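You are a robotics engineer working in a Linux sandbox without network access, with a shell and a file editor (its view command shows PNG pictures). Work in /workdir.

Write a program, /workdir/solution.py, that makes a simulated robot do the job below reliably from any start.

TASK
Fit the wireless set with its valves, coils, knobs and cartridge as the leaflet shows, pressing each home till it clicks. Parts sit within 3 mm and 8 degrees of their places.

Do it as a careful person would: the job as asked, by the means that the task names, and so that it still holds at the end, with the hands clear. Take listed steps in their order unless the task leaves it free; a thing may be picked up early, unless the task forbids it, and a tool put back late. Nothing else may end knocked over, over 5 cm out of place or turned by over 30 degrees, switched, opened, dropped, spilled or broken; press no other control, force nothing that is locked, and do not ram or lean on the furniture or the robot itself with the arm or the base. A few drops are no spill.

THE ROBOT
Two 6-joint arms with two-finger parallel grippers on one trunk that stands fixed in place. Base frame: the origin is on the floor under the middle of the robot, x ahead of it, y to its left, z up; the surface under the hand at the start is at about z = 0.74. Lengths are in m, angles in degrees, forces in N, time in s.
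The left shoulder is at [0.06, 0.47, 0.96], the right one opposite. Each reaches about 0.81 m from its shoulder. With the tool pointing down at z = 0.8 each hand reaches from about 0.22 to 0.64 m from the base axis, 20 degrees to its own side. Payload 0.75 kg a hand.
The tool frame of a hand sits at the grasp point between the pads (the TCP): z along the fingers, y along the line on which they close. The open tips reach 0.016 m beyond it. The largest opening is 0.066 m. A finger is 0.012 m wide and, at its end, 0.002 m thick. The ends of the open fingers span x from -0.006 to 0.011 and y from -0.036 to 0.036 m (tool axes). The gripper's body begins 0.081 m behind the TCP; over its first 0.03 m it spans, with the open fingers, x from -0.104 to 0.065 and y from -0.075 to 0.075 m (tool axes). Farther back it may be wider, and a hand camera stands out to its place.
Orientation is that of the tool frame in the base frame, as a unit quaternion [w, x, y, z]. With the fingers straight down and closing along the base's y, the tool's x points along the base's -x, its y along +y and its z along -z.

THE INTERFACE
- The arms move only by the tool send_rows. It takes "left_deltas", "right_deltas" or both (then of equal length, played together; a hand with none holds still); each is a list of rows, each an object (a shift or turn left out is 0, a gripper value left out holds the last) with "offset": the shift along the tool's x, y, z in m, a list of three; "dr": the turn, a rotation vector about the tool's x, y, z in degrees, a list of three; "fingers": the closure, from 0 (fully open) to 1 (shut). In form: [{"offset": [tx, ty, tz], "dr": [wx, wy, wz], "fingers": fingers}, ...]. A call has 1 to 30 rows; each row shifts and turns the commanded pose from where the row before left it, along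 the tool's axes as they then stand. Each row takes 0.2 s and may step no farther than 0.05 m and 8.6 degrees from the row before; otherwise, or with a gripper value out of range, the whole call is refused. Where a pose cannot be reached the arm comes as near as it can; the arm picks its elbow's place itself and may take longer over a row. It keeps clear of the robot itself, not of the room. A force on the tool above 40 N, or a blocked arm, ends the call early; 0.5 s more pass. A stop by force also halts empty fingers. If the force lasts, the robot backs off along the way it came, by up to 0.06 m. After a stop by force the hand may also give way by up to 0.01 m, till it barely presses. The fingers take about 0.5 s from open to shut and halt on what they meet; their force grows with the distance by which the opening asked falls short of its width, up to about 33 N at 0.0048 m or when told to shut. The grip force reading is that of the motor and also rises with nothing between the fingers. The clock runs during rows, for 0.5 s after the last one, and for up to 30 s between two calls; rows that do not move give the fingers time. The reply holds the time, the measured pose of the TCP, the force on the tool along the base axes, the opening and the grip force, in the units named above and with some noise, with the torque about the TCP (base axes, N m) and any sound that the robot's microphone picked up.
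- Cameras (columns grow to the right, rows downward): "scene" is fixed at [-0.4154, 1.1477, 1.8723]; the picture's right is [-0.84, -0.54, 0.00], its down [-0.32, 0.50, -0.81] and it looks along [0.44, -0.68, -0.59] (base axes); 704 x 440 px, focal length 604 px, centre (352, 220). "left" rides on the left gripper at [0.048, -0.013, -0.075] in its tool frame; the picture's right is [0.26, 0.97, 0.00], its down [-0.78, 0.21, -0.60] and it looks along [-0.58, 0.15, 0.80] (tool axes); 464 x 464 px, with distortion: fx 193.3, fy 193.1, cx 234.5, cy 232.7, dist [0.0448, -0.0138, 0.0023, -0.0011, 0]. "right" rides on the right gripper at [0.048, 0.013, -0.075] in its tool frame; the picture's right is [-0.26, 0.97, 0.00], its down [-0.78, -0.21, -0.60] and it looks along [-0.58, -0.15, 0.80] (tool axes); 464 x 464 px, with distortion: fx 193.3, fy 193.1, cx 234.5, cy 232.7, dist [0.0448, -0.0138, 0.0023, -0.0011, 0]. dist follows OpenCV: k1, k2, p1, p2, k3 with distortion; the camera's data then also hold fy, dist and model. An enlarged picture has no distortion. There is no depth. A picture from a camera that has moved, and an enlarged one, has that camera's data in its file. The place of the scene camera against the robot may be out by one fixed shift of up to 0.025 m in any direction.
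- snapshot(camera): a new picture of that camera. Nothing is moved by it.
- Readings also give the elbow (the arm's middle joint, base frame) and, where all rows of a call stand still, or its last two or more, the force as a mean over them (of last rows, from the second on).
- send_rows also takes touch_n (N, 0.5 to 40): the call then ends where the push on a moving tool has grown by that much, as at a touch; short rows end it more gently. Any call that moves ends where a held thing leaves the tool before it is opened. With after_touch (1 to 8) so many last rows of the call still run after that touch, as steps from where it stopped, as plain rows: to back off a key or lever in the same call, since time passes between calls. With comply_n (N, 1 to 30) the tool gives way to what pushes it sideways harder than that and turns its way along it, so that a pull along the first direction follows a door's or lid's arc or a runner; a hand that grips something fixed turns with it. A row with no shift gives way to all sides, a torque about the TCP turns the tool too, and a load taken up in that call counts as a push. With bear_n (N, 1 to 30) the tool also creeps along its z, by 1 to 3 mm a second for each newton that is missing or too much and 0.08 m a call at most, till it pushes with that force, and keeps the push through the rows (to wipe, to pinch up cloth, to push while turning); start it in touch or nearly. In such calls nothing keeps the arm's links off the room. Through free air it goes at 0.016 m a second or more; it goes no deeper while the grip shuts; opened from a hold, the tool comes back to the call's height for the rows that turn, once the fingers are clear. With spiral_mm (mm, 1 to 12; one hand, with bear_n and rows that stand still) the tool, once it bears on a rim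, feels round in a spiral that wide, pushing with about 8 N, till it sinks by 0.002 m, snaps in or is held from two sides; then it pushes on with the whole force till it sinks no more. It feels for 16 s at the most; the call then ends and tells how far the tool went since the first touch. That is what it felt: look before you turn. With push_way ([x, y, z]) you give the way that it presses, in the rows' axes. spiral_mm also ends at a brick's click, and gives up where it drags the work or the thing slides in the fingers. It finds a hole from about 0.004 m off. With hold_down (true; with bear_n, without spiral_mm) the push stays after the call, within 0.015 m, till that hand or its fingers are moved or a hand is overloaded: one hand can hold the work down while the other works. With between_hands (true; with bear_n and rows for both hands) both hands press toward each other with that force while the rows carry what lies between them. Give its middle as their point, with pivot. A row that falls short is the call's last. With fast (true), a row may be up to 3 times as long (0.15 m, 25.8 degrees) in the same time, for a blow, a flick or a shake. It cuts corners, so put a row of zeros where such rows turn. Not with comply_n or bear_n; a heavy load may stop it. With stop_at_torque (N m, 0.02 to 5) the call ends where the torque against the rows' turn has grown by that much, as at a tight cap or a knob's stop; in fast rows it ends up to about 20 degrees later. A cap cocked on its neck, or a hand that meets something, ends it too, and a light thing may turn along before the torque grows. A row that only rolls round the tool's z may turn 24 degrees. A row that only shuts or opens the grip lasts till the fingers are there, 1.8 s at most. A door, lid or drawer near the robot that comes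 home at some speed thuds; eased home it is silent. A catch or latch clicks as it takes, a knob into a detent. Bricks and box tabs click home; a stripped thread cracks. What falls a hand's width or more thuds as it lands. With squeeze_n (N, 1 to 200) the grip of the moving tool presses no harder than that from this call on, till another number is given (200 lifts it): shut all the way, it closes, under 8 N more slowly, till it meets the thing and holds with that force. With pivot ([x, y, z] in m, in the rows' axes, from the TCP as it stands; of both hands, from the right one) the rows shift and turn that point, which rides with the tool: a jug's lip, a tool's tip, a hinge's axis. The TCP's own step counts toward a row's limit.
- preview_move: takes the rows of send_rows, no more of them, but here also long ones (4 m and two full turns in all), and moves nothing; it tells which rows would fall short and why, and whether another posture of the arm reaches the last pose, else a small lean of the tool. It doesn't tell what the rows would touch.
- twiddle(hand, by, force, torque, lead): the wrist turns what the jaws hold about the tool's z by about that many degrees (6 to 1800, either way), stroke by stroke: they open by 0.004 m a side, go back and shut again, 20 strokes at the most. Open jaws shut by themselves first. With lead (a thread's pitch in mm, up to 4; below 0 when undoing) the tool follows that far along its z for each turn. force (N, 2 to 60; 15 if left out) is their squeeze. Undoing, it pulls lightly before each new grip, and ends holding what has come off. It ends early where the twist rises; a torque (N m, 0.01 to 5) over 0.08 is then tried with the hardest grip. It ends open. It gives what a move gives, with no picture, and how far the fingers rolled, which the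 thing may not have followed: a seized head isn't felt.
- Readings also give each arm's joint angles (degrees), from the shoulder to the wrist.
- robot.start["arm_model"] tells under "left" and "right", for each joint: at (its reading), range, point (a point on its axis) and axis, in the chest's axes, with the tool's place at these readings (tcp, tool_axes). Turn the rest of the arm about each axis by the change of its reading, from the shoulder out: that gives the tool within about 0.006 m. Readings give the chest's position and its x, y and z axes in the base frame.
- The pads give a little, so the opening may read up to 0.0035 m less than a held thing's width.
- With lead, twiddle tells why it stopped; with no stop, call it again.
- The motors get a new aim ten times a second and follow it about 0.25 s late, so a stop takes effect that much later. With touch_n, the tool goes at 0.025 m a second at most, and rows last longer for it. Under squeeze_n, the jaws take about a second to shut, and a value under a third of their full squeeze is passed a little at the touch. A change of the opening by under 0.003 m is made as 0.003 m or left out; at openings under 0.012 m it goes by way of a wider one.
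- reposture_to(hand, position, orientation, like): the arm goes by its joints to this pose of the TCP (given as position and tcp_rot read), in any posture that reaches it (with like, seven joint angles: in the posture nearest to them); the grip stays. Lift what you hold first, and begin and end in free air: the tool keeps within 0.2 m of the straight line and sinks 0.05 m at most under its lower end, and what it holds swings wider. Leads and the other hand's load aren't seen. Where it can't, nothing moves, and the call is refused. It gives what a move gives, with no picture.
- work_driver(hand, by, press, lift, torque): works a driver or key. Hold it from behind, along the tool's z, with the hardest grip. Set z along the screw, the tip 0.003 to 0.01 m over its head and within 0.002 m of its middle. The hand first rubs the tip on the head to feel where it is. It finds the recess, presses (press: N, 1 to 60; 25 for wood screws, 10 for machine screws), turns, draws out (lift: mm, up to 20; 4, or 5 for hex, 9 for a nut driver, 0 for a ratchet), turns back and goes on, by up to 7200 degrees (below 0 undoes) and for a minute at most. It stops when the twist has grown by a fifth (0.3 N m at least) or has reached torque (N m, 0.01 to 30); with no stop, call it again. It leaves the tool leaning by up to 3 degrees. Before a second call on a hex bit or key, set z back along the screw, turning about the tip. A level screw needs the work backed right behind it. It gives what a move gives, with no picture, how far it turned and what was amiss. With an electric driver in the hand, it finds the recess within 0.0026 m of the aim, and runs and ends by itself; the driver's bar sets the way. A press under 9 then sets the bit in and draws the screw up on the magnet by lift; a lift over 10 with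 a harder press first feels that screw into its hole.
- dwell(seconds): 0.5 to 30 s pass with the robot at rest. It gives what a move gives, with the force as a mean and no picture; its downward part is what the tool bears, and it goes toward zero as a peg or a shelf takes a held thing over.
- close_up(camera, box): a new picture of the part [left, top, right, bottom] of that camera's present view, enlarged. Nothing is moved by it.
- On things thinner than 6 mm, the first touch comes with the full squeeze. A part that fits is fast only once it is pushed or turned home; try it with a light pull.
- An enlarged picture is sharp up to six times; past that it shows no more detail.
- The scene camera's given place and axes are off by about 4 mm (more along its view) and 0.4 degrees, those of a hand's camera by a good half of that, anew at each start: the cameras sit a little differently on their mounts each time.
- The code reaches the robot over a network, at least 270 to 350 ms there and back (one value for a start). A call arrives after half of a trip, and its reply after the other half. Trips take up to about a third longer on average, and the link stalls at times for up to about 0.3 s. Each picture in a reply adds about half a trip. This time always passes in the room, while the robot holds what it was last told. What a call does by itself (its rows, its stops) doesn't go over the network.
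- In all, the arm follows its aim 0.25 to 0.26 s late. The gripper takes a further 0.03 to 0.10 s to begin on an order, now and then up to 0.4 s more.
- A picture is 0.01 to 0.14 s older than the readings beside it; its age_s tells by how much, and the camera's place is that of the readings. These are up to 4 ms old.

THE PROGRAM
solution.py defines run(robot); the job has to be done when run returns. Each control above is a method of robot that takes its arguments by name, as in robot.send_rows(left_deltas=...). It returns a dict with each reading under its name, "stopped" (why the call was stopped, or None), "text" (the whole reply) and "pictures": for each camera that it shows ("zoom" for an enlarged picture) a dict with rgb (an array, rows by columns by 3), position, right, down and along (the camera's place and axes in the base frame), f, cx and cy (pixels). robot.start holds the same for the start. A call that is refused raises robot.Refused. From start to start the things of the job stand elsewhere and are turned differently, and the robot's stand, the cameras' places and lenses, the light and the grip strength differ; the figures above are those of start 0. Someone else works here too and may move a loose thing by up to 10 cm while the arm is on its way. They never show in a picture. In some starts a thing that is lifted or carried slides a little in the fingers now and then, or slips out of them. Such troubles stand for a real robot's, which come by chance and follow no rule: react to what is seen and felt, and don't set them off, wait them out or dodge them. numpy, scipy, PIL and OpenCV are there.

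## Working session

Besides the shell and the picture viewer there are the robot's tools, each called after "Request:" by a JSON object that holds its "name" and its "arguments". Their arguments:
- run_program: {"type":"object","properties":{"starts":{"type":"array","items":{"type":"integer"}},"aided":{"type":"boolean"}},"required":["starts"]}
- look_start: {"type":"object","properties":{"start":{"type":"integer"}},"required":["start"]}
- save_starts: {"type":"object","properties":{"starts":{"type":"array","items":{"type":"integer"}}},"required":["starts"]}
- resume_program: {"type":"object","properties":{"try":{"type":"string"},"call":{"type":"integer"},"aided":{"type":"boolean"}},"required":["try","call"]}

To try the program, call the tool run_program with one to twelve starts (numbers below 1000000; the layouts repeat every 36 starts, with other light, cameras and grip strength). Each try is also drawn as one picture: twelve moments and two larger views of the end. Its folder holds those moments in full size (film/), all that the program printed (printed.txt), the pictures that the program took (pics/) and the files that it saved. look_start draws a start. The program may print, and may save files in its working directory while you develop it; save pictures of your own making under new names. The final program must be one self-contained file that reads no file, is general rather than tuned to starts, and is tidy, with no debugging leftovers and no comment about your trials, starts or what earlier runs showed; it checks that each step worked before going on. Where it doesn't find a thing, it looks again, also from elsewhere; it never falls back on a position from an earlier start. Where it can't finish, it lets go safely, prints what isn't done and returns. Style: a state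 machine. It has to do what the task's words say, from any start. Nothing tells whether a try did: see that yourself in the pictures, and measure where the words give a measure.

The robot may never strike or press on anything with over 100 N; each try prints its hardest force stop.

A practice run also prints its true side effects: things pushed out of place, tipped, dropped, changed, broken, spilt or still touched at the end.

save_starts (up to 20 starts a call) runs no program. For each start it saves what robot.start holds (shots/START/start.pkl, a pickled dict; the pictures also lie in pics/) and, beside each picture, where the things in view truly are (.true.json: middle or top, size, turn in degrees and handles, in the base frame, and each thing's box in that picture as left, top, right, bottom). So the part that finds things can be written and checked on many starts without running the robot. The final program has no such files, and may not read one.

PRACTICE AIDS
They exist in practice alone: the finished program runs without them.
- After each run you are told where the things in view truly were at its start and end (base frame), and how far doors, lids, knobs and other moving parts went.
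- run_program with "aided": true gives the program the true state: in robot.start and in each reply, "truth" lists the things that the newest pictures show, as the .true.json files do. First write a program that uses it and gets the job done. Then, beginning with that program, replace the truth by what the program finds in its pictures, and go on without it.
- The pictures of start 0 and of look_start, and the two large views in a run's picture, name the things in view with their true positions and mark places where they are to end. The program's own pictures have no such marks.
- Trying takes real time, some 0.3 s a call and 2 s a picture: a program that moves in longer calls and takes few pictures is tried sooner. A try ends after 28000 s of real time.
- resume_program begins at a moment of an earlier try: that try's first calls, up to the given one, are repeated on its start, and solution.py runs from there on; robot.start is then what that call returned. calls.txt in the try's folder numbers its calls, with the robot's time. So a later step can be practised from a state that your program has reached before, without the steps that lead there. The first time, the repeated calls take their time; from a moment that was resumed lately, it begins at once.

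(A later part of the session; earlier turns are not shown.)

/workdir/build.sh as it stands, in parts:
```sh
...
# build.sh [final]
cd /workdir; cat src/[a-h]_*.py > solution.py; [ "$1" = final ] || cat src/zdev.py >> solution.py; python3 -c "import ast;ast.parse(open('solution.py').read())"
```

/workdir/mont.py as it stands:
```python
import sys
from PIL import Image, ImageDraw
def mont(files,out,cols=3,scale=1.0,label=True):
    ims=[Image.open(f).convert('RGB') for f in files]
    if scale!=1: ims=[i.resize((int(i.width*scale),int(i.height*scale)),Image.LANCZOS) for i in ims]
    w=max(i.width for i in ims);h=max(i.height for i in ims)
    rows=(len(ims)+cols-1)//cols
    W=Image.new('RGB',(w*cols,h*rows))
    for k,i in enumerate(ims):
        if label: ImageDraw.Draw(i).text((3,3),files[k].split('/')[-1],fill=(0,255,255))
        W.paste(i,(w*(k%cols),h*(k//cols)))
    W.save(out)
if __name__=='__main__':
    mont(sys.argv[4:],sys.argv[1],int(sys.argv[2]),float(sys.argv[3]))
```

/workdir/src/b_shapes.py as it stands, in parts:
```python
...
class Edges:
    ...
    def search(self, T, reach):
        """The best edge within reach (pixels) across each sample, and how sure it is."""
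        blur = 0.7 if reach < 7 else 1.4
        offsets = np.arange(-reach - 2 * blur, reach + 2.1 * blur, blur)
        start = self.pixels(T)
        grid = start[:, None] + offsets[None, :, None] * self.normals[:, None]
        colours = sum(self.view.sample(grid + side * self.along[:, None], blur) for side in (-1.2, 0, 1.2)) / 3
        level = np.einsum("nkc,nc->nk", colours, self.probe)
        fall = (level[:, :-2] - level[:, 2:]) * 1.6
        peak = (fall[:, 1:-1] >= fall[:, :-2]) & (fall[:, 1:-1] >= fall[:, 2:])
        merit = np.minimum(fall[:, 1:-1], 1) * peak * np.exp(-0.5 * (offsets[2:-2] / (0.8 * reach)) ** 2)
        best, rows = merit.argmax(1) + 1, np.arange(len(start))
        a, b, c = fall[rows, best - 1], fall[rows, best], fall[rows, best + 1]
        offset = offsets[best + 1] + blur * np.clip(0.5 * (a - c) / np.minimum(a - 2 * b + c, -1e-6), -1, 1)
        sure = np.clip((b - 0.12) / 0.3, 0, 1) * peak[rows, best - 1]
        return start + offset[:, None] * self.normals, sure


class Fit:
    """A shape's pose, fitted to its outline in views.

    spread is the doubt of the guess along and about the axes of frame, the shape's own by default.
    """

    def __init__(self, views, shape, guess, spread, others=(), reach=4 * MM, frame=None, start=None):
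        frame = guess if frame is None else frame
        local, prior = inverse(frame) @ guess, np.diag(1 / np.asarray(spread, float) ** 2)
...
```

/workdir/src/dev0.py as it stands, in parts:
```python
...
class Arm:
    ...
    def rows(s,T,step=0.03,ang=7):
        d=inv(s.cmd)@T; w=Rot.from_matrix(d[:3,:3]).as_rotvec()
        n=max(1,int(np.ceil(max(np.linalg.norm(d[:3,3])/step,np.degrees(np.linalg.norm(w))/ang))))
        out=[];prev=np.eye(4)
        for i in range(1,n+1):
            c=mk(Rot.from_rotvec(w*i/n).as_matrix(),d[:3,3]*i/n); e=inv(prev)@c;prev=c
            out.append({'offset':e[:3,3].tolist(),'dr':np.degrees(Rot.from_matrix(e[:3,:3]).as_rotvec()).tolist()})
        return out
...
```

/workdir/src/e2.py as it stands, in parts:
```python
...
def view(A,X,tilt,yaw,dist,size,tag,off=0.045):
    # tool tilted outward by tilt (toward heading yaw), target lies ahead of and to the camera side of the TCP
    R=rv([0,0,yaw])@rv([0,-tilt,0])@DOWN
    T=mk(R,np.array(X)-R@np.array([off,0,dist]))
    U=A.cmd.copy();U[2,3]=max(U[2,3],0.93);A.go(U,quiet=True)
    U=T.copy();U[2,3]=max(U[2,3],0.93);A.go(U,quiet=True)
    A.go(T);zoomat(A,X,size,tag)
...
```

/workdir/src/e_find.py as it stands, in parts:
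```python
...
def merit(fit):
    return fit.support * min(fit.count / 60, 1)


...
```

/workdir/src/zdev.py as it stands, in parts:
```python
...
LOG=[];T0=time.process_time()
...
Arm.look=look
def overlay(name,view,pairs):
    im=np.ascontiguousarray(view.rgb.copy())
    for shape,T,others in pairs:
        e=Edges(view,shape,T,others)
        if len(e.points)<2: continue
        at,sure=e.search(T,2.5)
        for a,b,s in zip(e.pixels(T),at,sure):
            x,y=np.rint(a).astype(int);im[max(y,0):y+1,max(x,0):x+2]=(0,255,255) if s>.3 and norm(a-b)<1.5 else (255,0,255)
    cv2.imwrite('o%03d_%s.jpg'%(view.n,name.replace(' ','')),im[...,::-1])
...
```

Request:
{"name": "run_program", "arguments": {"starts": [0]}}

```text
start 0: the program ran to its end; ended at 686 s after 521 calls; force stops 0; side effects: wset valve is still touched; picture: runs/024_start0/film.png
truly, at the start (base frame, m): wireless set middle [0.414, -0.041, 0.782], turned -94.0 degrees; radio valve middle [0.676, -0.481, 0.758], turned -41.0 degrees; radio valve middle [0.403, -0.458, 0.758], turned -50.0 degrees; radio valve middle [0.462, -0.536, 0.758], turned -84.0 degrees; red coil middle [0.325, 0.384, 0.749], turned 5.0 degrees; green coil middle [0.579, 0.129, 0.749], turned -155.0 degrees; tuning knob middle [0.373, 0.22, 0.751], turned 179.0 degrees; tuning knob middle [0.242, 0.245, 0.751], turned -23.0 degrees; yellow cartridge middle [0.34, -0.265, 0.746], turned -13.0 degrees; coil block middle [0.495, 0.264, 0.752], turned -90.0 degrees; cartridge rest middle [0.38, -0.346, 0.746], turned -90.0 degrees
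truly, at the end (base frame, m): wireless set middle [0.414, -0.041, 0.782], turned -94.0 degrees; radio valve middle [0.676, -0.481, 0.758], turned -41.0 degrees; radio valve middle [0.474, -0.019, 0.879], turned 165.0 degrees; radio valve middle [0.462, -0.536, 0.758], turned -84.0 degrees; red coil middle [0.471, 0.107, 0.847], turned 86.0 degrees; green coil middle [0.467, 0.058, 0.847], turned 87.0 degrees; tuning knob middle [0.374, 0.077, 0.831], turned 81.0 degrees; tuning knob middle [0.361, -0.143, 0.822], turned 62.0 degrees; leaflet middle [0.765, 0.005, 0.873], turned -91.0 degrees; coil block middle [0.495, 0.264, 0.752], turned -90.0 degrees; cartridge rest middle [0.38, -0.346, 0.746], turned -90.0 degrees; valve block middle [0.594, -0.378, 0.752], turned -94.0 degrees
Traceback (most recent call last):
  File "solution.py", line 1395, in run
    try: _run(robot)
         ~~~~^^^^^^^
  File "solution.py", line 1349, in run
    job.insert(job.pick(move))
    ~~~~~~~~~~^^^^^^^^^^^^^^^^
  File "solution.py", line 1325, in insert
    raise Trouble('not in')
<run_path>.Trouble: not in
```

```bash
cd /workdir && grep -v "^  measure\|calib\|^seat" runs/024_start0/trace.txt | cut -c1-200 | awk '/MOVE/{n++} n>=4 && !/ h (10|7|4|1.5) / || /reply|MOVE/' | tail -120
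```

```text
   off [ 2.1  4.7 55.4  1.3 -0.2 -0.8] force [-7.1  3.2  2.1]
   off [-1.4 -0.8 28.   0.4  0.8  0.3] force [1.8 0.1 2.5]
   off [-2.4  4.  20.6 -0.3  0.6  0.5] force [-8.7  3.9  2.2]
   h -1 [-0.   1.5 -0.9] [-7.3  3.7  2.3]
   h -3.5 [ 0.2  1.4 -1. ] [-6.7  5.7  2.8]
   off [-0.9 -0.2  2.1 -0.3  0.9  1. ] force [-0.8  0.4  3.3]
   sunk 10.44260070243923
   press 8 [-0.4  1.5  1.9] [-0.5  0.6  9.8] []
   off [-0.7 -0.2  1.9 -0.4  0.6  1.4] force [-0.5  0.6  9.8]
   press 12 [-0.4  1.6  1.7] [ 4.4 -2.  13.3] []
   off [-0.6 -0.1  1.8 -0.6  0.2  1.8] force [ 4.4 -2.  13.3]
   press 16 [-0.4  1.4  1.7] [ 0.4  0.9 18.3] []
   off [-0.3 -0.1  1.7 -0.5 -0.2  2. ] force [ 0.4  0.9 18.3]
  reply t=376.7 {} None ['heard: snap']
   press 20 [-0.6  1.7  0.3] [ 4.2 -2.1 20.3] ['heard: snap']
   off [-0.7  0.1  0.8  0.2 -0.   1.7] force [ 4.2 -2.1 20.3]
   off [-0.7  0.2  0.8  0.3  0.   1.8] force [ 1.6 -0.9 -1.8]
MOVE red coil left 0.00014066310992030733 50.0
at grip [-0.7  0.1 -0.5  0.   0.4 -0. ] [-5.8  0.5  2.3]
width 50.3 51.0
held 160 [-0.4 -0.1  0.  -0.3  0.6 -0.3] merit 0.80
   off [ 3.4 -0.6 42.3 -1.2 -1.3 -0.1] force [-6.3  3.1  1.3]
   off [-2.5 -0.1 27.8 -0.4  1.4 -1.1] force [ 1.4 -0.8  1.8]
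   off [ 5.  -0.1 20.1 -0.7  1.  -1.6] force [-8.3  3.9 -0.3]
   h -1 [-0.4 -0.6  0.4] [ 2.2 -0.7  1.1]
   h -3.5 [ 1.  -0.6  2.4] [ 1.9 -0.2  2.8]
   off [ 1.6  0.2 11.4 -0.3  1.7 -1.1] force [-0.7  0.3  4.2]
   sunk 1.122457018821122
   off [ 1.9 -0.  24.8 -2.1  2.1 -1.5] force [-1.8  0.3 -4.6]
   off [-2.2  1.9 20.1 -1.4  1.7 -0.6] force [ 4.8 -2.7 -1.3]
   h -1 [-0.9 -0.6 -0.3] [-0.7  0.6  2.2]
   h -3.5 [-0.7 -0.6  0.4] [-0.6 -0.1  2.1]
   off [-0.9 -0.7  4.9 -0.8  2.6 -1.2] force [ 2.4 -1.5  2.2]
   sunk 7.5653099374555675
   press 8 [-0.5  1.2  1.2] [ 5.1 -1.6  8.6] []
   off [-0.9 -0.6  1.5 -1.   1.9 -0.8] force [ 5.1 -1.6  8.6]
   press 12 [-0.   1.1  1. ] [ 2.3 -0.1 14.6] []
   off [-0.7 -0.1  1.3 -0.9  1.9 -0.6] force [ 2.3 -0.1 14.6]
  reply t=456.1 {} None ['heard: snap']
   press 16 [0.1 2.7 0. ] [ 1.8  1.8 18.4] ['heard: snap']
   off [ 0.  -0.2  0.6 -0.4 -0.8  0.4] force [ 1.8  1.8 18.4]
   off [-0.  -0.1  0.6 -0.4 -0.9  0.5] force [-1.8  0.6 -1.1]
MOVE valve right 0.06807195160088698 50.0
at grip [-0.6  0.9  0.2 -0.2 -0.1 -0.4] [-4.1 -0.9  4.5]
width 35.49999999999999 38.0
held 185 [ 0.8  0.4 -1.  -2.1 -0.1 -1.5] merit 0.73
   off [-13.2   3.4  32.7  -0.3  -0.1   2. ] force [-4.4 -7.4  0.6]
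   off [ 0.1  0.3 25.   0.6  0.4  0.9] force [-5.3 -9.2 -0.2]
   off [ 2.2 -2.3 16.5  1.5 -0.6  0.1] force [0.7 1.2 1.5]
   h -1 [1.4 0.7 1.9] [2.  2.4 1.8]
   h -3.5 [1.5 1.6 3.9] [-0.7  1.1  4.7]
   off [ 0.7  0.7 13.1  1.2 -0.7  0.9] force [-0.7  1.9  8.3]
   sunk -1.1425619669068847
   off [-0.8 -1.3 21.7 -0.3  1.1  0.3] force [-0.1 -0.9 -4.1]
   off [ 4.4  0.5 22.3  0.9  1.2  0.1] force [1.9 2.1 2.3]
   h -1 [ 0.7 -0.6  1.9] [-2.6 -5.6  4.5]
   h -3.5 [ 1.7 -0.6  4.4] [-0.4 -1.8  4.7]
   off [ 0.9 -0.2 13.2  0.4 -0.1  0.6] force [ 0.2 -0.3  6.2]
   sunk -1.2441897340733747
   off [-0.5  1.1 25.6 -0.9  1.2  1.3] force [-3.2 -4.9 -2.1]
   off [ 2.5 -1.7 18.5  0.2  0.9  0.1] force [2.9 3.2 1.2]
   h -1 [ 1.3 -0.1  1.8] [0.3 0.5 3.6]
   h -3.5 [ 2.2 -0.1  4.3] [1.1 0.6 5. ]
   off [ 1.   0.4 13.4 -0.1 -0.3 -0. ] force [-0.1 -0.5  7. ]
   sunk -1.4121903360848724
   off [-0.2  1.2 26.7 -1.4  1.1  0.3] force [-3.3 -5.9 -1.8]
   off [ 2.4 -2.5 17.2 -0.6  0.7 -0.7] force [1.9 2.5 2. ]
   h -1 [2.1 0.2 2.3] [4.5 7.3 4.4]
   h -3.5 [ 2.9 -0.2  4.8] [2.8 4.3 7. ]
   off [ 1.9  0.6 13.5 -0.9 -0.5 -0.7] force [2.  4.5 7.2]
   sunk -1.5194653002966845
   off [ 1.2  0.  23.3 -2.2  0.6 -0.5] force [-4.9 -7.6 -1.4]
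   off [ 2.6 -0.6 18.9 -1.7  0.7 -0.6] force [3.5 6.3 0.2]
   h -1 [0.2 1.  1.7] [3.6 4.2 2.3]
   h -3.5 [1.3 0.5 3.9] [1.2 1.9 4.6]
   off [-1.7  1.2 12.4 -2.2  2.1 -0.8] force [-0.4 -0.2  5.5]
   sunk -0.3824070661624483
   off [ 0.2  2.5 25.9 -2.7  2.3  0. ] force [-3.6 -6.2 -2.1]
   off [-2.9  2.6 20.3 -2.2  2.  -0. ] force [ 3.1  6.6 -0.4]
   h -1 [-1.1  1.2  0.5] [-1.7  0.   3.3]
   h -3.5 [-1.6  1.7  3. ] [-6.5 -8.5  3.6]
   off [-0.8  1.3 12.  -2.   1.8  0.1] force [1.7 3.8 8.5]
   sunk 0.00944311906746556
   off [-0.7  2.  24.2 -2.8  2.6  0.2] force [-4.7 -7.7 -1.6]
   off [ 3.1 -0.9 18.5 -2.2  2.4 -0.8] force [2.  3.1 1.9]
   h -1 [1.2 0.2 1.9] [ -6.3 -10.2   3.1]
   h -3.5 [2.8 1.4 4.6] [1.1 3.5 6.8]
   off [ 2.1  2.4 13.5 -2.2  1.6 -0.4] force [1.7 4.8 8.9]
   sunk -1.5070639338255025
   off [ 0.8  2.1 25.  -3.5  3.6 -0.6] force [-4.6 -5.  -3. ]
   off [ 3.9 -1.2 19.  -2.9  3.2 -1.7] force [3.  5.9 0.4]
   h -1 [0.5 0.1 2.6] [1.4 2.4 5.4]
   h -3.5 [ 1.7 -0.3  5.1] [-0.1  1.3  7.4]
   off [ 0.8  0.2 14.1 -3.   2.  -1.6] force [1.6 3.1 7.1]
   sunk -2.0523164652567307
   off [-0.6  0.2 24.2 -4.   3.  -1.9] force [-5.2 -8.8 -0.9]
   off [ 1.3  0.3 18.1 -3.5  2.9 -2.3] force [1.9 1.6 2.4]
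   h -1 [ 1.6 -1.2  2.7] [ -5.  -10.3   2.7]
   h -3.5 [ 2.8 -0.5  5.3] [ -5.7 -10.3   5. ]
   off [ 2.7  1.6 14.  -3.8  2.4 -2.8] force [1.6 4.9 9.5]
   sunk -2.0008618437125194
   off [-0.1  1.8 21.7 -4.9  3.9 -3.5] force [ -5.9 -10.6  -0.4]
   off [ 3.   0.9 20.  -4.6  3.8 -3.4] force [2.6 4.1 1.3]
   h -1 [-0.7  1.5  1.7] [-0.2  4.1  4.5]
   h -3.5 [-0.3  2.4  4.3] [-1.5  1.3  5.6]
   off [-0.   2.6 12.5 -4.2  5.  -2.3] force [-0.8 -1.2  5.6]
   sunk -0.45214144050454913
   off [ 0.4  0.8 24.7 -5.2  6.1 -2.9] force [-4.6 -6.9 -1.4]
   off [-1.4  2.3 19.3 -4.7  5.9 -3. ] force [-0.2  1.3  0.9]
   h -1 [ 2.3 -0.9  3.3] [ 0.7 -0.8  4. ]
   h -3.5 [ 3.3 -1.   5.7] [1.5 1.4 6.6]
   off [ 2.8  0.8 14.2 -4.5  5.5 -3.7] force [-1.2 -1.   8.3]
   sunk -2.192390496038931
   off [-1.1  1.4 20.7 -5.3  6.5 -4.2] force [ -6.1 -10.5  -0.2]
   off [ 5.4  1.1 22.2 -4.9  6.9 -4.5] force [ 1.  -0.2  1.6]
   h -1 [1.9 0.2 3.5] [-5.  -8.6  2.9]
   h -3.5 [2.7 0.8 5.8] [3.5 6.6 7.3]
   off [ 2.7  2.5 14.3 -5.2  5.7 -4.3] force [0.8 1.5 7.7]
   sunk -2.2966113187297235
cpu 76.706698277
```

```bash
cd /workdir && grep -v "^  measure\|calib" runs/024_start0/trace.txt | cut -c1-200 | awk '/MOVE/{n++} n==2 && !/^seat/|| n==6 && /^seat/' | head -75; ls runs/024_start0 | grep -n "o18\|o19" | tr '\n' ' '; cd runs/024_start0; python3 ../../mont.py ../../v/m.png 3 1.3 o185_held.jpg o190_seat.jpg o191_seat.jpg o192_seat.jpg o193_seat.jpg o199_seat.jpg
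```

```text
MOVE knob left 0.03412811115322289 10.000000000000012
at grip [-0.6 -0.1 -0.4 -0.5  0.4 -0.7] [-4.5  3.7  2.7]
width 29.3 30.5
held 89 [ 0.1  0.  -0.  -0.4  1.  -0.3] merit 0.66
   off [-0.4 -0.2 52.9  0.5 -0.3  0.2] force [-6.6  8.3 -1. ]
   off [-0.7 -1.  33.1 -0.   0.1 -0.2] force [-1.6  2.9  1.5]
   h 10 [ 0.6  1.8 -0.2] [-4.9  8.6 -0.6]
   h 7 [-0.5  0.1  0.1] [-5.6  8.3  0. ]
   off [ 3.1 -1.2 26.8 -2.4  0.6  0.4] force [-5.6  8.3  0. ]
   h 4 [-0.4 -2.   0.4] [ 2.5 -5.5 -0.1]
   h 1.5 [ 0.  -1.3  1.3] [ 2.8 -7.   0.4]
   h -1 [-0.7  1.1 -1.1] [ 3.4 -6.1  0.3]
   h -3.5 [-0.3  1.2 -1. ] [ 2.2 -4.7  1.2]
   off [-2.7 -0.3 13.7 -1.8  0.3  0.4] force [ 0.5 -1.8  8.7]
   sunk 5.324624504777979
   press 8 [ 0.1  2.7 13.5] [ 0.7 -2.1 13.7] []
   off [-2.6 -0.3 13.7 -1.8  0.2  0.2] force [ 0.7 -2.1 13.7]
   press 12 [ 0.2  2.8 13.5] [ 0.1 -1.  16.5] []
   off [-2.6 -0.3 13.6 -1.7 -0.  -0. ] force [ 0.1 -1.  16.5]
   press 16 [ 0.3  2.9 13.6] [ 2.4 -4.5 21. ] []
   off [-2.6 -0.3 13.6 -1.6  0.  -0.1] force [ 2.4 -4.5 21. ]
   press 20 [ 0.3  3.  13.6] [ 1.2 -3.  23. ] []
   off [-2.7 -0.3 13.5 -1.4 -0.3 -0.4] force [ 1.2 -3.  23. ]
   press 24 [ 0.4  3.  13.6] [ 2.4 -4.1 27.2] []
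   off [-2.6 -0.3 13.6 -1.4 -0.3 -0.5] force [ 2.4 -4.1 27.2]
   press 28 [ 0.5  3.1 13.6] [ 3.4 -4.6 31.2] []
   off [-2.7 -0.3 13.5 -1.3 -0.5 -0.5] force [ 3.4 -4.6 31.2]
   off [-3.9 -1.  13.6 -1.5 -0.4 -0.9] force [-2.4  2.1  0.8]
seat 187 set [ 0.3  2.9  4.  -0.1 -0.  -0.2] 0.83 391 part [ 0.6 -0.   0.1 -1.  -1.1 -0.9] 0.61 189
seat 189 set [ 0.7  3.2  3.9 -0.1 -0.1 -0.1] 0.81 362 part [-0.2 -0.4 -0.1 -1.1  0.3 -0.3] 0.71 214
seat 191 set [ 0.3  3.6  4.1  0.   0.1 -0.2] 0.83 372 part [ 0.6 -0.3 -0.9  0.1 -1.2  0.5] 0.75 226
seat 193 set [ 0.8  3.9  3.9  0.  -0.1 -0.2] 0.83 345 part [ 0.1  0.4 -1.1  0.1  0.5 -0.5] 0.74 212
seat 195 set [ 0.6  3.2  3.5 -0.1 -0.2 -0.2] 0.85 385 part [-0.1 -0.4  0.6  0.   0.1  0.8] 0.72 212
seat 197 set [ 0.7  3.8  4.   0.2 -0.  -0.1] 0.84 370 part [-0.3  0.3  0.  -0.   0.5 -0.5] 0.74 213
seat 199 set [ 0.6  3.9  4.1  0.  -0.  -0.2] 0.84 357 part [ 0.2  0.3 -0.4  0.  -0.4 -0.5] 0.72 210
seat 201 set [ 0.6  3.2  3.7 -0.2 -0.  -0.2] 0.81 367 part [ 0.  -0.4  0.3 -0.7 -0.2 -0.1] 0.70 206
seat 203 set [ 0.2  3.5  3.9 -0.   0.  -0.3] 0.83 369 part [ 0.  -0.3  0.2  0.4 -0.1  0.8] 0.74 216
seat 205 set [ 0.5  3.8  3.9 -0.  -0.  -0.2] 0.84 355 part [ 0.2  0.5 -0.9  0.6 -0.4 -0.4] 0.72 210
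seat 207 set [ 0.8  3.3  3.4 -0.2 -0.1 -0.2] 0.83 388 part [-0.1 -0.3  0.8 -0.8 -0.1 -0.2] 0.70 208
seat 209 set [ 0.4  3.8  4.  -0.1  0.  -0.3] 0.83 381 part [ 0.1  0.1 -0.5  0.6 -0.3  0.4] 0.70 207
seat 211 set [ 0.7  4.   3.9  0.  -0.  -0.2] 0.83 358 part [ 0.1  0.2 -0.5  0.3 -0.2 -0.1] 0.73 211
seat 213 set [ 0.6  3.3  3.8 -0.2  0.  -0.2] 0.82 376 part [-0.2 -0.2  0.5 -0.5  0.4 -0.1] 0.74 216
seat 215 set [ 0.1  3.3  4.  -0.1 -0.  -0.3] 0.83 369 part [ 0.  -0.3  0.2  0.3 -0.   0.7] 0.69 201
seat 217 set [ 0.6  3.5  4.1 -0.1 -0.1 -0.3] 0.84 355 part [-0.7  0.5 -0.1  0.3  1.9 -0.4] 0.70 201
seat 219 set [ 0.9  2.9  3.7 -0.3 -0.1 -0.2] 0.82 381 part [ 0.2 -0.7  1.1 -1.4 -1.  -0.1] 0.72 217
seat 221 set [ 0.3  3.3  4.  -0.2 -0.1 -0.3] 0.85 388 part [ 0.1 -0.  -0.6  0.1 -0.3  0.2] 0.69 205
seat 223 set [ 0.5  3.6  4.  -0.1 -0.1 -0.2] 0.83 354 part [ 0.   0.3 -0.7  0.3  0.7 -0. ] 0.71 209
seat 225 set [ 0.9  3.   3.5 -0.2 -0.2 -0.1] 0.83 385 part [-0.2 -0.3  0.4 -0.5 -0.6  0.3] 0.65 189
seat 227 set [ 0.4  3.4  4.  -0.1  0.  -0.3] 0.82 368 part [0.  0.  0.3 0.5 0.  0.4] 0.66 197
seat 229 set [ 0.7  3.4  3.9 -0.1 -0.1 -0.3] 0.84 362 part [ 0.1  0.2 -0.7  0.   0.1 -0.3] 0.71 211
seat 231 set [ 0.7  3.1  3.3 -0.2 -0.1 -0.1] 0.82 379 part [-0.2 -0.2  0.9 -0.2  0.5  0.2] 0.69 206
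seat 233 set [ 0.9  3.5  3.8 -0.1 -0.1 -0.3] 0.81 371 part [ 0.1  0.1 -0.5  0.7 -0.3  0.4] 0.66 197
seat 235 set [ 0.5  3.2  4.  -0.2 -0.1 -0.3] 0.85 366 part [ 0.2  0.4 -1.1  0.4 -0.  -0.3] 0.71 204
seat 237 set [ 1.1  2.8  3.3 -0.3 -0.1 -0.2] 0.83 392 part [-0.  -0.3  0.3 -0.1 -0.1  0.4] 0.64 192
seat 239 set [ 0.6  3.5  4.  -0.1 -0.  -0.2] 0.83 373 part [ 0.1  0.1 -0.1  0.2 -0.1  0. ] 0.68 201
seat 241 set [ 0.6  3.4  4.  -0.2 -0.1 -0.2] 0.84 370 part [ 0.   0.  -0.1  0.4  0.3  0.3] 0.71 217
seat 243 set [ 0.9  3.2  3.9 -0.2 -0.  -0.3] 0.85 395 part [-0.1 -0.  -0.  -0.   0.1 -0. ] 0.68 202
seat 245 set [ 0.5  3.1  3.9 -0.2 -0.  -0.4] 0.82 369 part [ 0.   0.   0.   0.  -0.1  0. ] 0.69 205
seat 247 set [ 0.3  3.4  4.  -0.1 -0.  -0.3] 0.83 365 part [-0.2  0.   0.3 -0.5  1.6 -0.3] 0.67 209
seat 249 set [ 1.2  3.1  3.5 -0.2 -0.2 -0.1] 0.82 378 part [ 0.  -0.2 -0.3  0.  -0.2  0.3] 0.63 185
seat 251 set [ 0.2  2.8  3.9 -0.2 -0.  -0.2] 0.86 387 part [-0.   0.1  0.3  0.2  0.   0.1] 0.65 203
seat 253 set [ 0.5  3.5  3.8 -0.2 -0.1 -0.2] 0.85 376 part [-0.1  0.1  0.1  0.3  0.6 -0. ] 0.67 205
seat 255 set [ 1.1  3.1  3.7 -0.2 -0.1 -0.2] 0.85 398 part [ 0.1 -0.1 -0.1 -0.  -0.1  0.2] 0.64 202
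seat 257 set [ 0.7  3.5  3.6  0.1 -0.  -0.1] 0.85 390 part [-0.   0.   0.   0.3  0.1  0.1] 0.67 205
seat 259 set [ 0.8  3.3  3.9 -0.2 -0.1 -0.2] 0.84 368 part [-0.   0.  -0.  -0.   0.2 -0.1] 0.67 211
171:o180_seat.jpg 172:o181_seat.jpg 173:o182_seat.jpg 174:o183_valve.jpg 175:o184_valve.jpg 176:o185_held.jpg 177:o186_seat.jpg 178:o187_seat.jpg 179:o188_seat.jpg 180:o189_seat.jpg 181:o190_seat.jpg 182:o191_seat.jpg 183:o192_seat.jpg 184:o193_seat.jpg 185:o194_seat.jpg 186:o195_seat.jpg 187:o196_seat.jpg 188:o197_seat.jpg 189:o198_seat.jpg 190:o199_seat.jpg 
```

View /workdir/v/m.png

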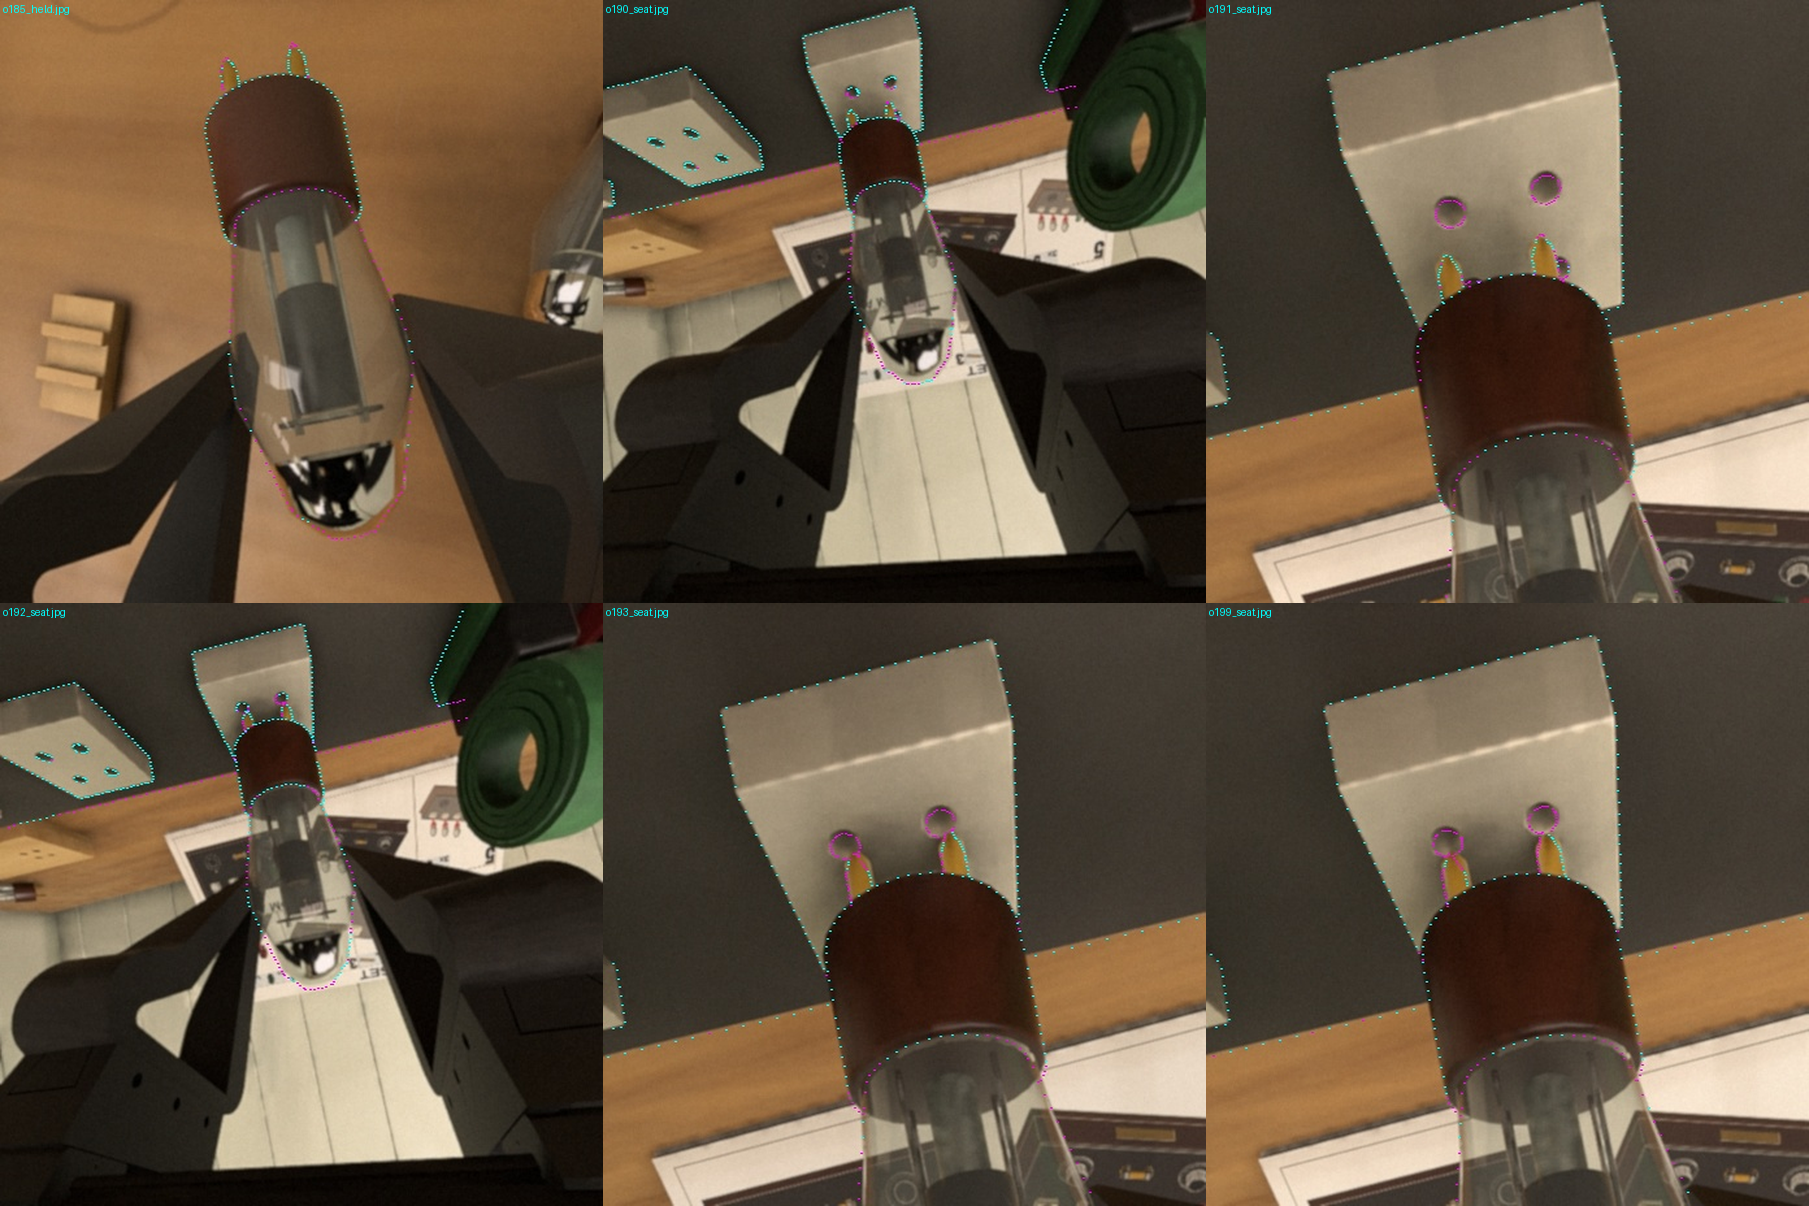

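```bash
cd /workdir && python3 - <<'EOF'
s=open('src/b_shapes.py').read()
old=s[s.index("        best, rows = merit.argmax(1) + 1"):s.index("class Fit:")]
new='''        best, rows = merit.argmax(1) + 1, np.arange(len(start))
        sure = np.clip((fall[rows, best] - 0.12) / 0.3, 0, 1) * peak[rows, best - 1]
        near = np.exp(colours[rows[:, None], np.clip(best[:, None] + np.arange(-2, 5), 0, len(offsets) - 1)])
        drop = np.einsum("nkc,nc->nk", near[:, :-1] - near[:, 1:], self.probe / near.mean(1))
        drop = np.clip(drop - 0.35 * drop.max(1, keepdims=True), 1e-6, None)
        offset = offsets[best + 1] + blur * drop @ np.arange(-2.5, 3) / drop.sum(1)
        return start + offset[:, None] * self.normals, sure


'''
s=s.replace(old,new).replace("offsets = np.arange(-reach - 2 * blur, reach + 2.1 * blur, blur)","offsets = blur * np.arange(-np.ceil(reach / blur) - 2, np.ceil(reach / blur) + 3)")
open('src/b_shapes.py','w').write(s)
s=open('src/zdev.py').read()
s=s.replace("def overlay(name,view,pairs):\n","def overlay(name,view,pairs):\n    LOG[view.n]['poses']=[T for _,T,_ in pairs]\n")
open('src/zdev.py','w').write(s)
EOF
cat setcal2.py; sed -n 1,20p setcal.py
```

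```text
from ba import *
import setcal
from setcal import fingers
G=dict(zp=62,hx=178,hy=93,cz=76,vz=74,cw=11,cl=19,vw=18,cy=48,vy=52,rx=-155,gx=-105,v0=-20,v1=55,v2=130,cp=9,vp=7,hr=2.3,tx=105,ty0=-6,ty1=-14,tw=4.5,ox=0,oy=0,cb=62,vb=62,hz=0,
 sy=-45,sr=9,sh=65,pr=3.2,st=84,s2=81,tx0=0)
def solids(g):
    g=type('G',(),g);S=[(box((-184,184),(-99,99),(8,g.zp-2)),CASE,0),(box((-190,190),(-105,105),(0,8)),CASE,0),(box((g.ox-g.hx,g.ox+g.hx),(g.oy-g.hy,g.oy+g.hy),(g.zp-.1,g.zp)),PANEL,.3)]
    for x,c in((g.rx,RED),(g.gx,GREEN)):
        S.append((box((x-g.cw,x+g.cw),(g.cy-g.cl,g.cy+g.cl),(g.cb,g.cz)),c,1))
        S+=[(dot((x,g.cy+d),g.hr,g.cz+g.hz),HOLE,1) for d in(-g.cp,g.cp)]
    for x in(g.v0,g.v1,g.v2):
        S.append((box((x-g.vw,x+g.vw),(g.vy-g.vw,g.vy+g.vw),(g.vb,g.vz)),IVORY,1))
        S+=[(dot((x+a,g.vy+b),g.hr,g.vz+g.hz),HOLE,1) for a in(-g.vp,g.vp) for b in(-g.vp,g.vp)]
    for x in(-g.tx+g.tx0,g.tx+g.tx0):
        S.append((decal([(x-g.tw,g.ty0),(x+g.tw,g.ty0),(x,g.ty1)],g.zp),IVORY,1))
        S.append((lathe([(g.sr,g.zp),(g.sr,g.sh)],(x,g.sy)),BRASS,.5))
        S.append((lathe([(g.pr,g.sh),(g.pr,g.s2),(g.pr*.55,g.st)],(x,g.sy),12),BRASS,.5))
    return S
F=fingers(.066)
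D=pickle.load(open('cal.pkl','rb'))
items=[dict(views=[View(e['pic'])],T=T,others=[(F,P)]) for run,e,P,T,s,S in D]
free=[k for k in G if k not in('zp','v0','v2','vy','hz','s2')]

from devlib import *
G0=dict(zp=62,hx=178,hy=93,cz=76,vz=74,cw=11,cl=19,vw=18,cy=48,vy=52,rx=-155,gx=-105,v0=-20,v1=55,v2=130,cp=9,vp=7,hr=2.3,tx=105,ty0=-6,ty1=-14,tw=4.5)
def setshape(g):
    g=type('G',(),g);S=[(box((-184,184),(-99,99),(8,g.zp-2)),CASE,0),(box((-190,190),(-105,105),(0,8)),CASE,0),(box((-g.hx,g.hx),(-g.hy,g.hy),(g.zp-.1,g.zp)),PANEL,.3)]
    for x,c in((g.rx,RED),(g.gx,GREEN)):
        S.append((box((x-g.cw,x+g.cw),(g.cy-g.cl,g.cy+g.cl),(g.zp,g.cz)),c,1))
        S+=[(dot((x,g.cy+d),g.hr,g.cz),HOLE,1) for d in(-g.cp,g.cp)]
    for x in(g.v0,g.v1,g.v2):
        S.append((box((x-g.vw,x+g.vw),(g.vy-g.vw,g.vy+g.vw),(g.zp,g.vz)),IVORY,1))
        S+=[(dot((x+a,g.vy+b),g.hr,g.vz),HOLE,1) for a in(-g.vp,g.vp) for b in(-g.vp,g.vp)]
    for x in(-g.tx,g.tx): S.append((decal([(x-g.tw,g.ty0),(x+g.tw,g.ty0),(x,g.ty1)],g.zp),IVORY,1))
    return Shape(S)
def fingers(w):
    w=w*500;S=[]
    for s in(-1,1):
        S.append((np.array([(x*a,s*y,z) for z,x,ys in((17,8,(w-1,w+4)),(-25,22,(w-1,w+18)),(-57,33,(w+1,w+29)),(-81,26,(w+3,w+30))) for y in ys for a in(-1,1)]),BLACK,0))
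    S.append((box((-36,24),(-77,77),(-140,-79)),BLACK,0))
    return Shape(S)
if __name__=='__main__':
    import time
```

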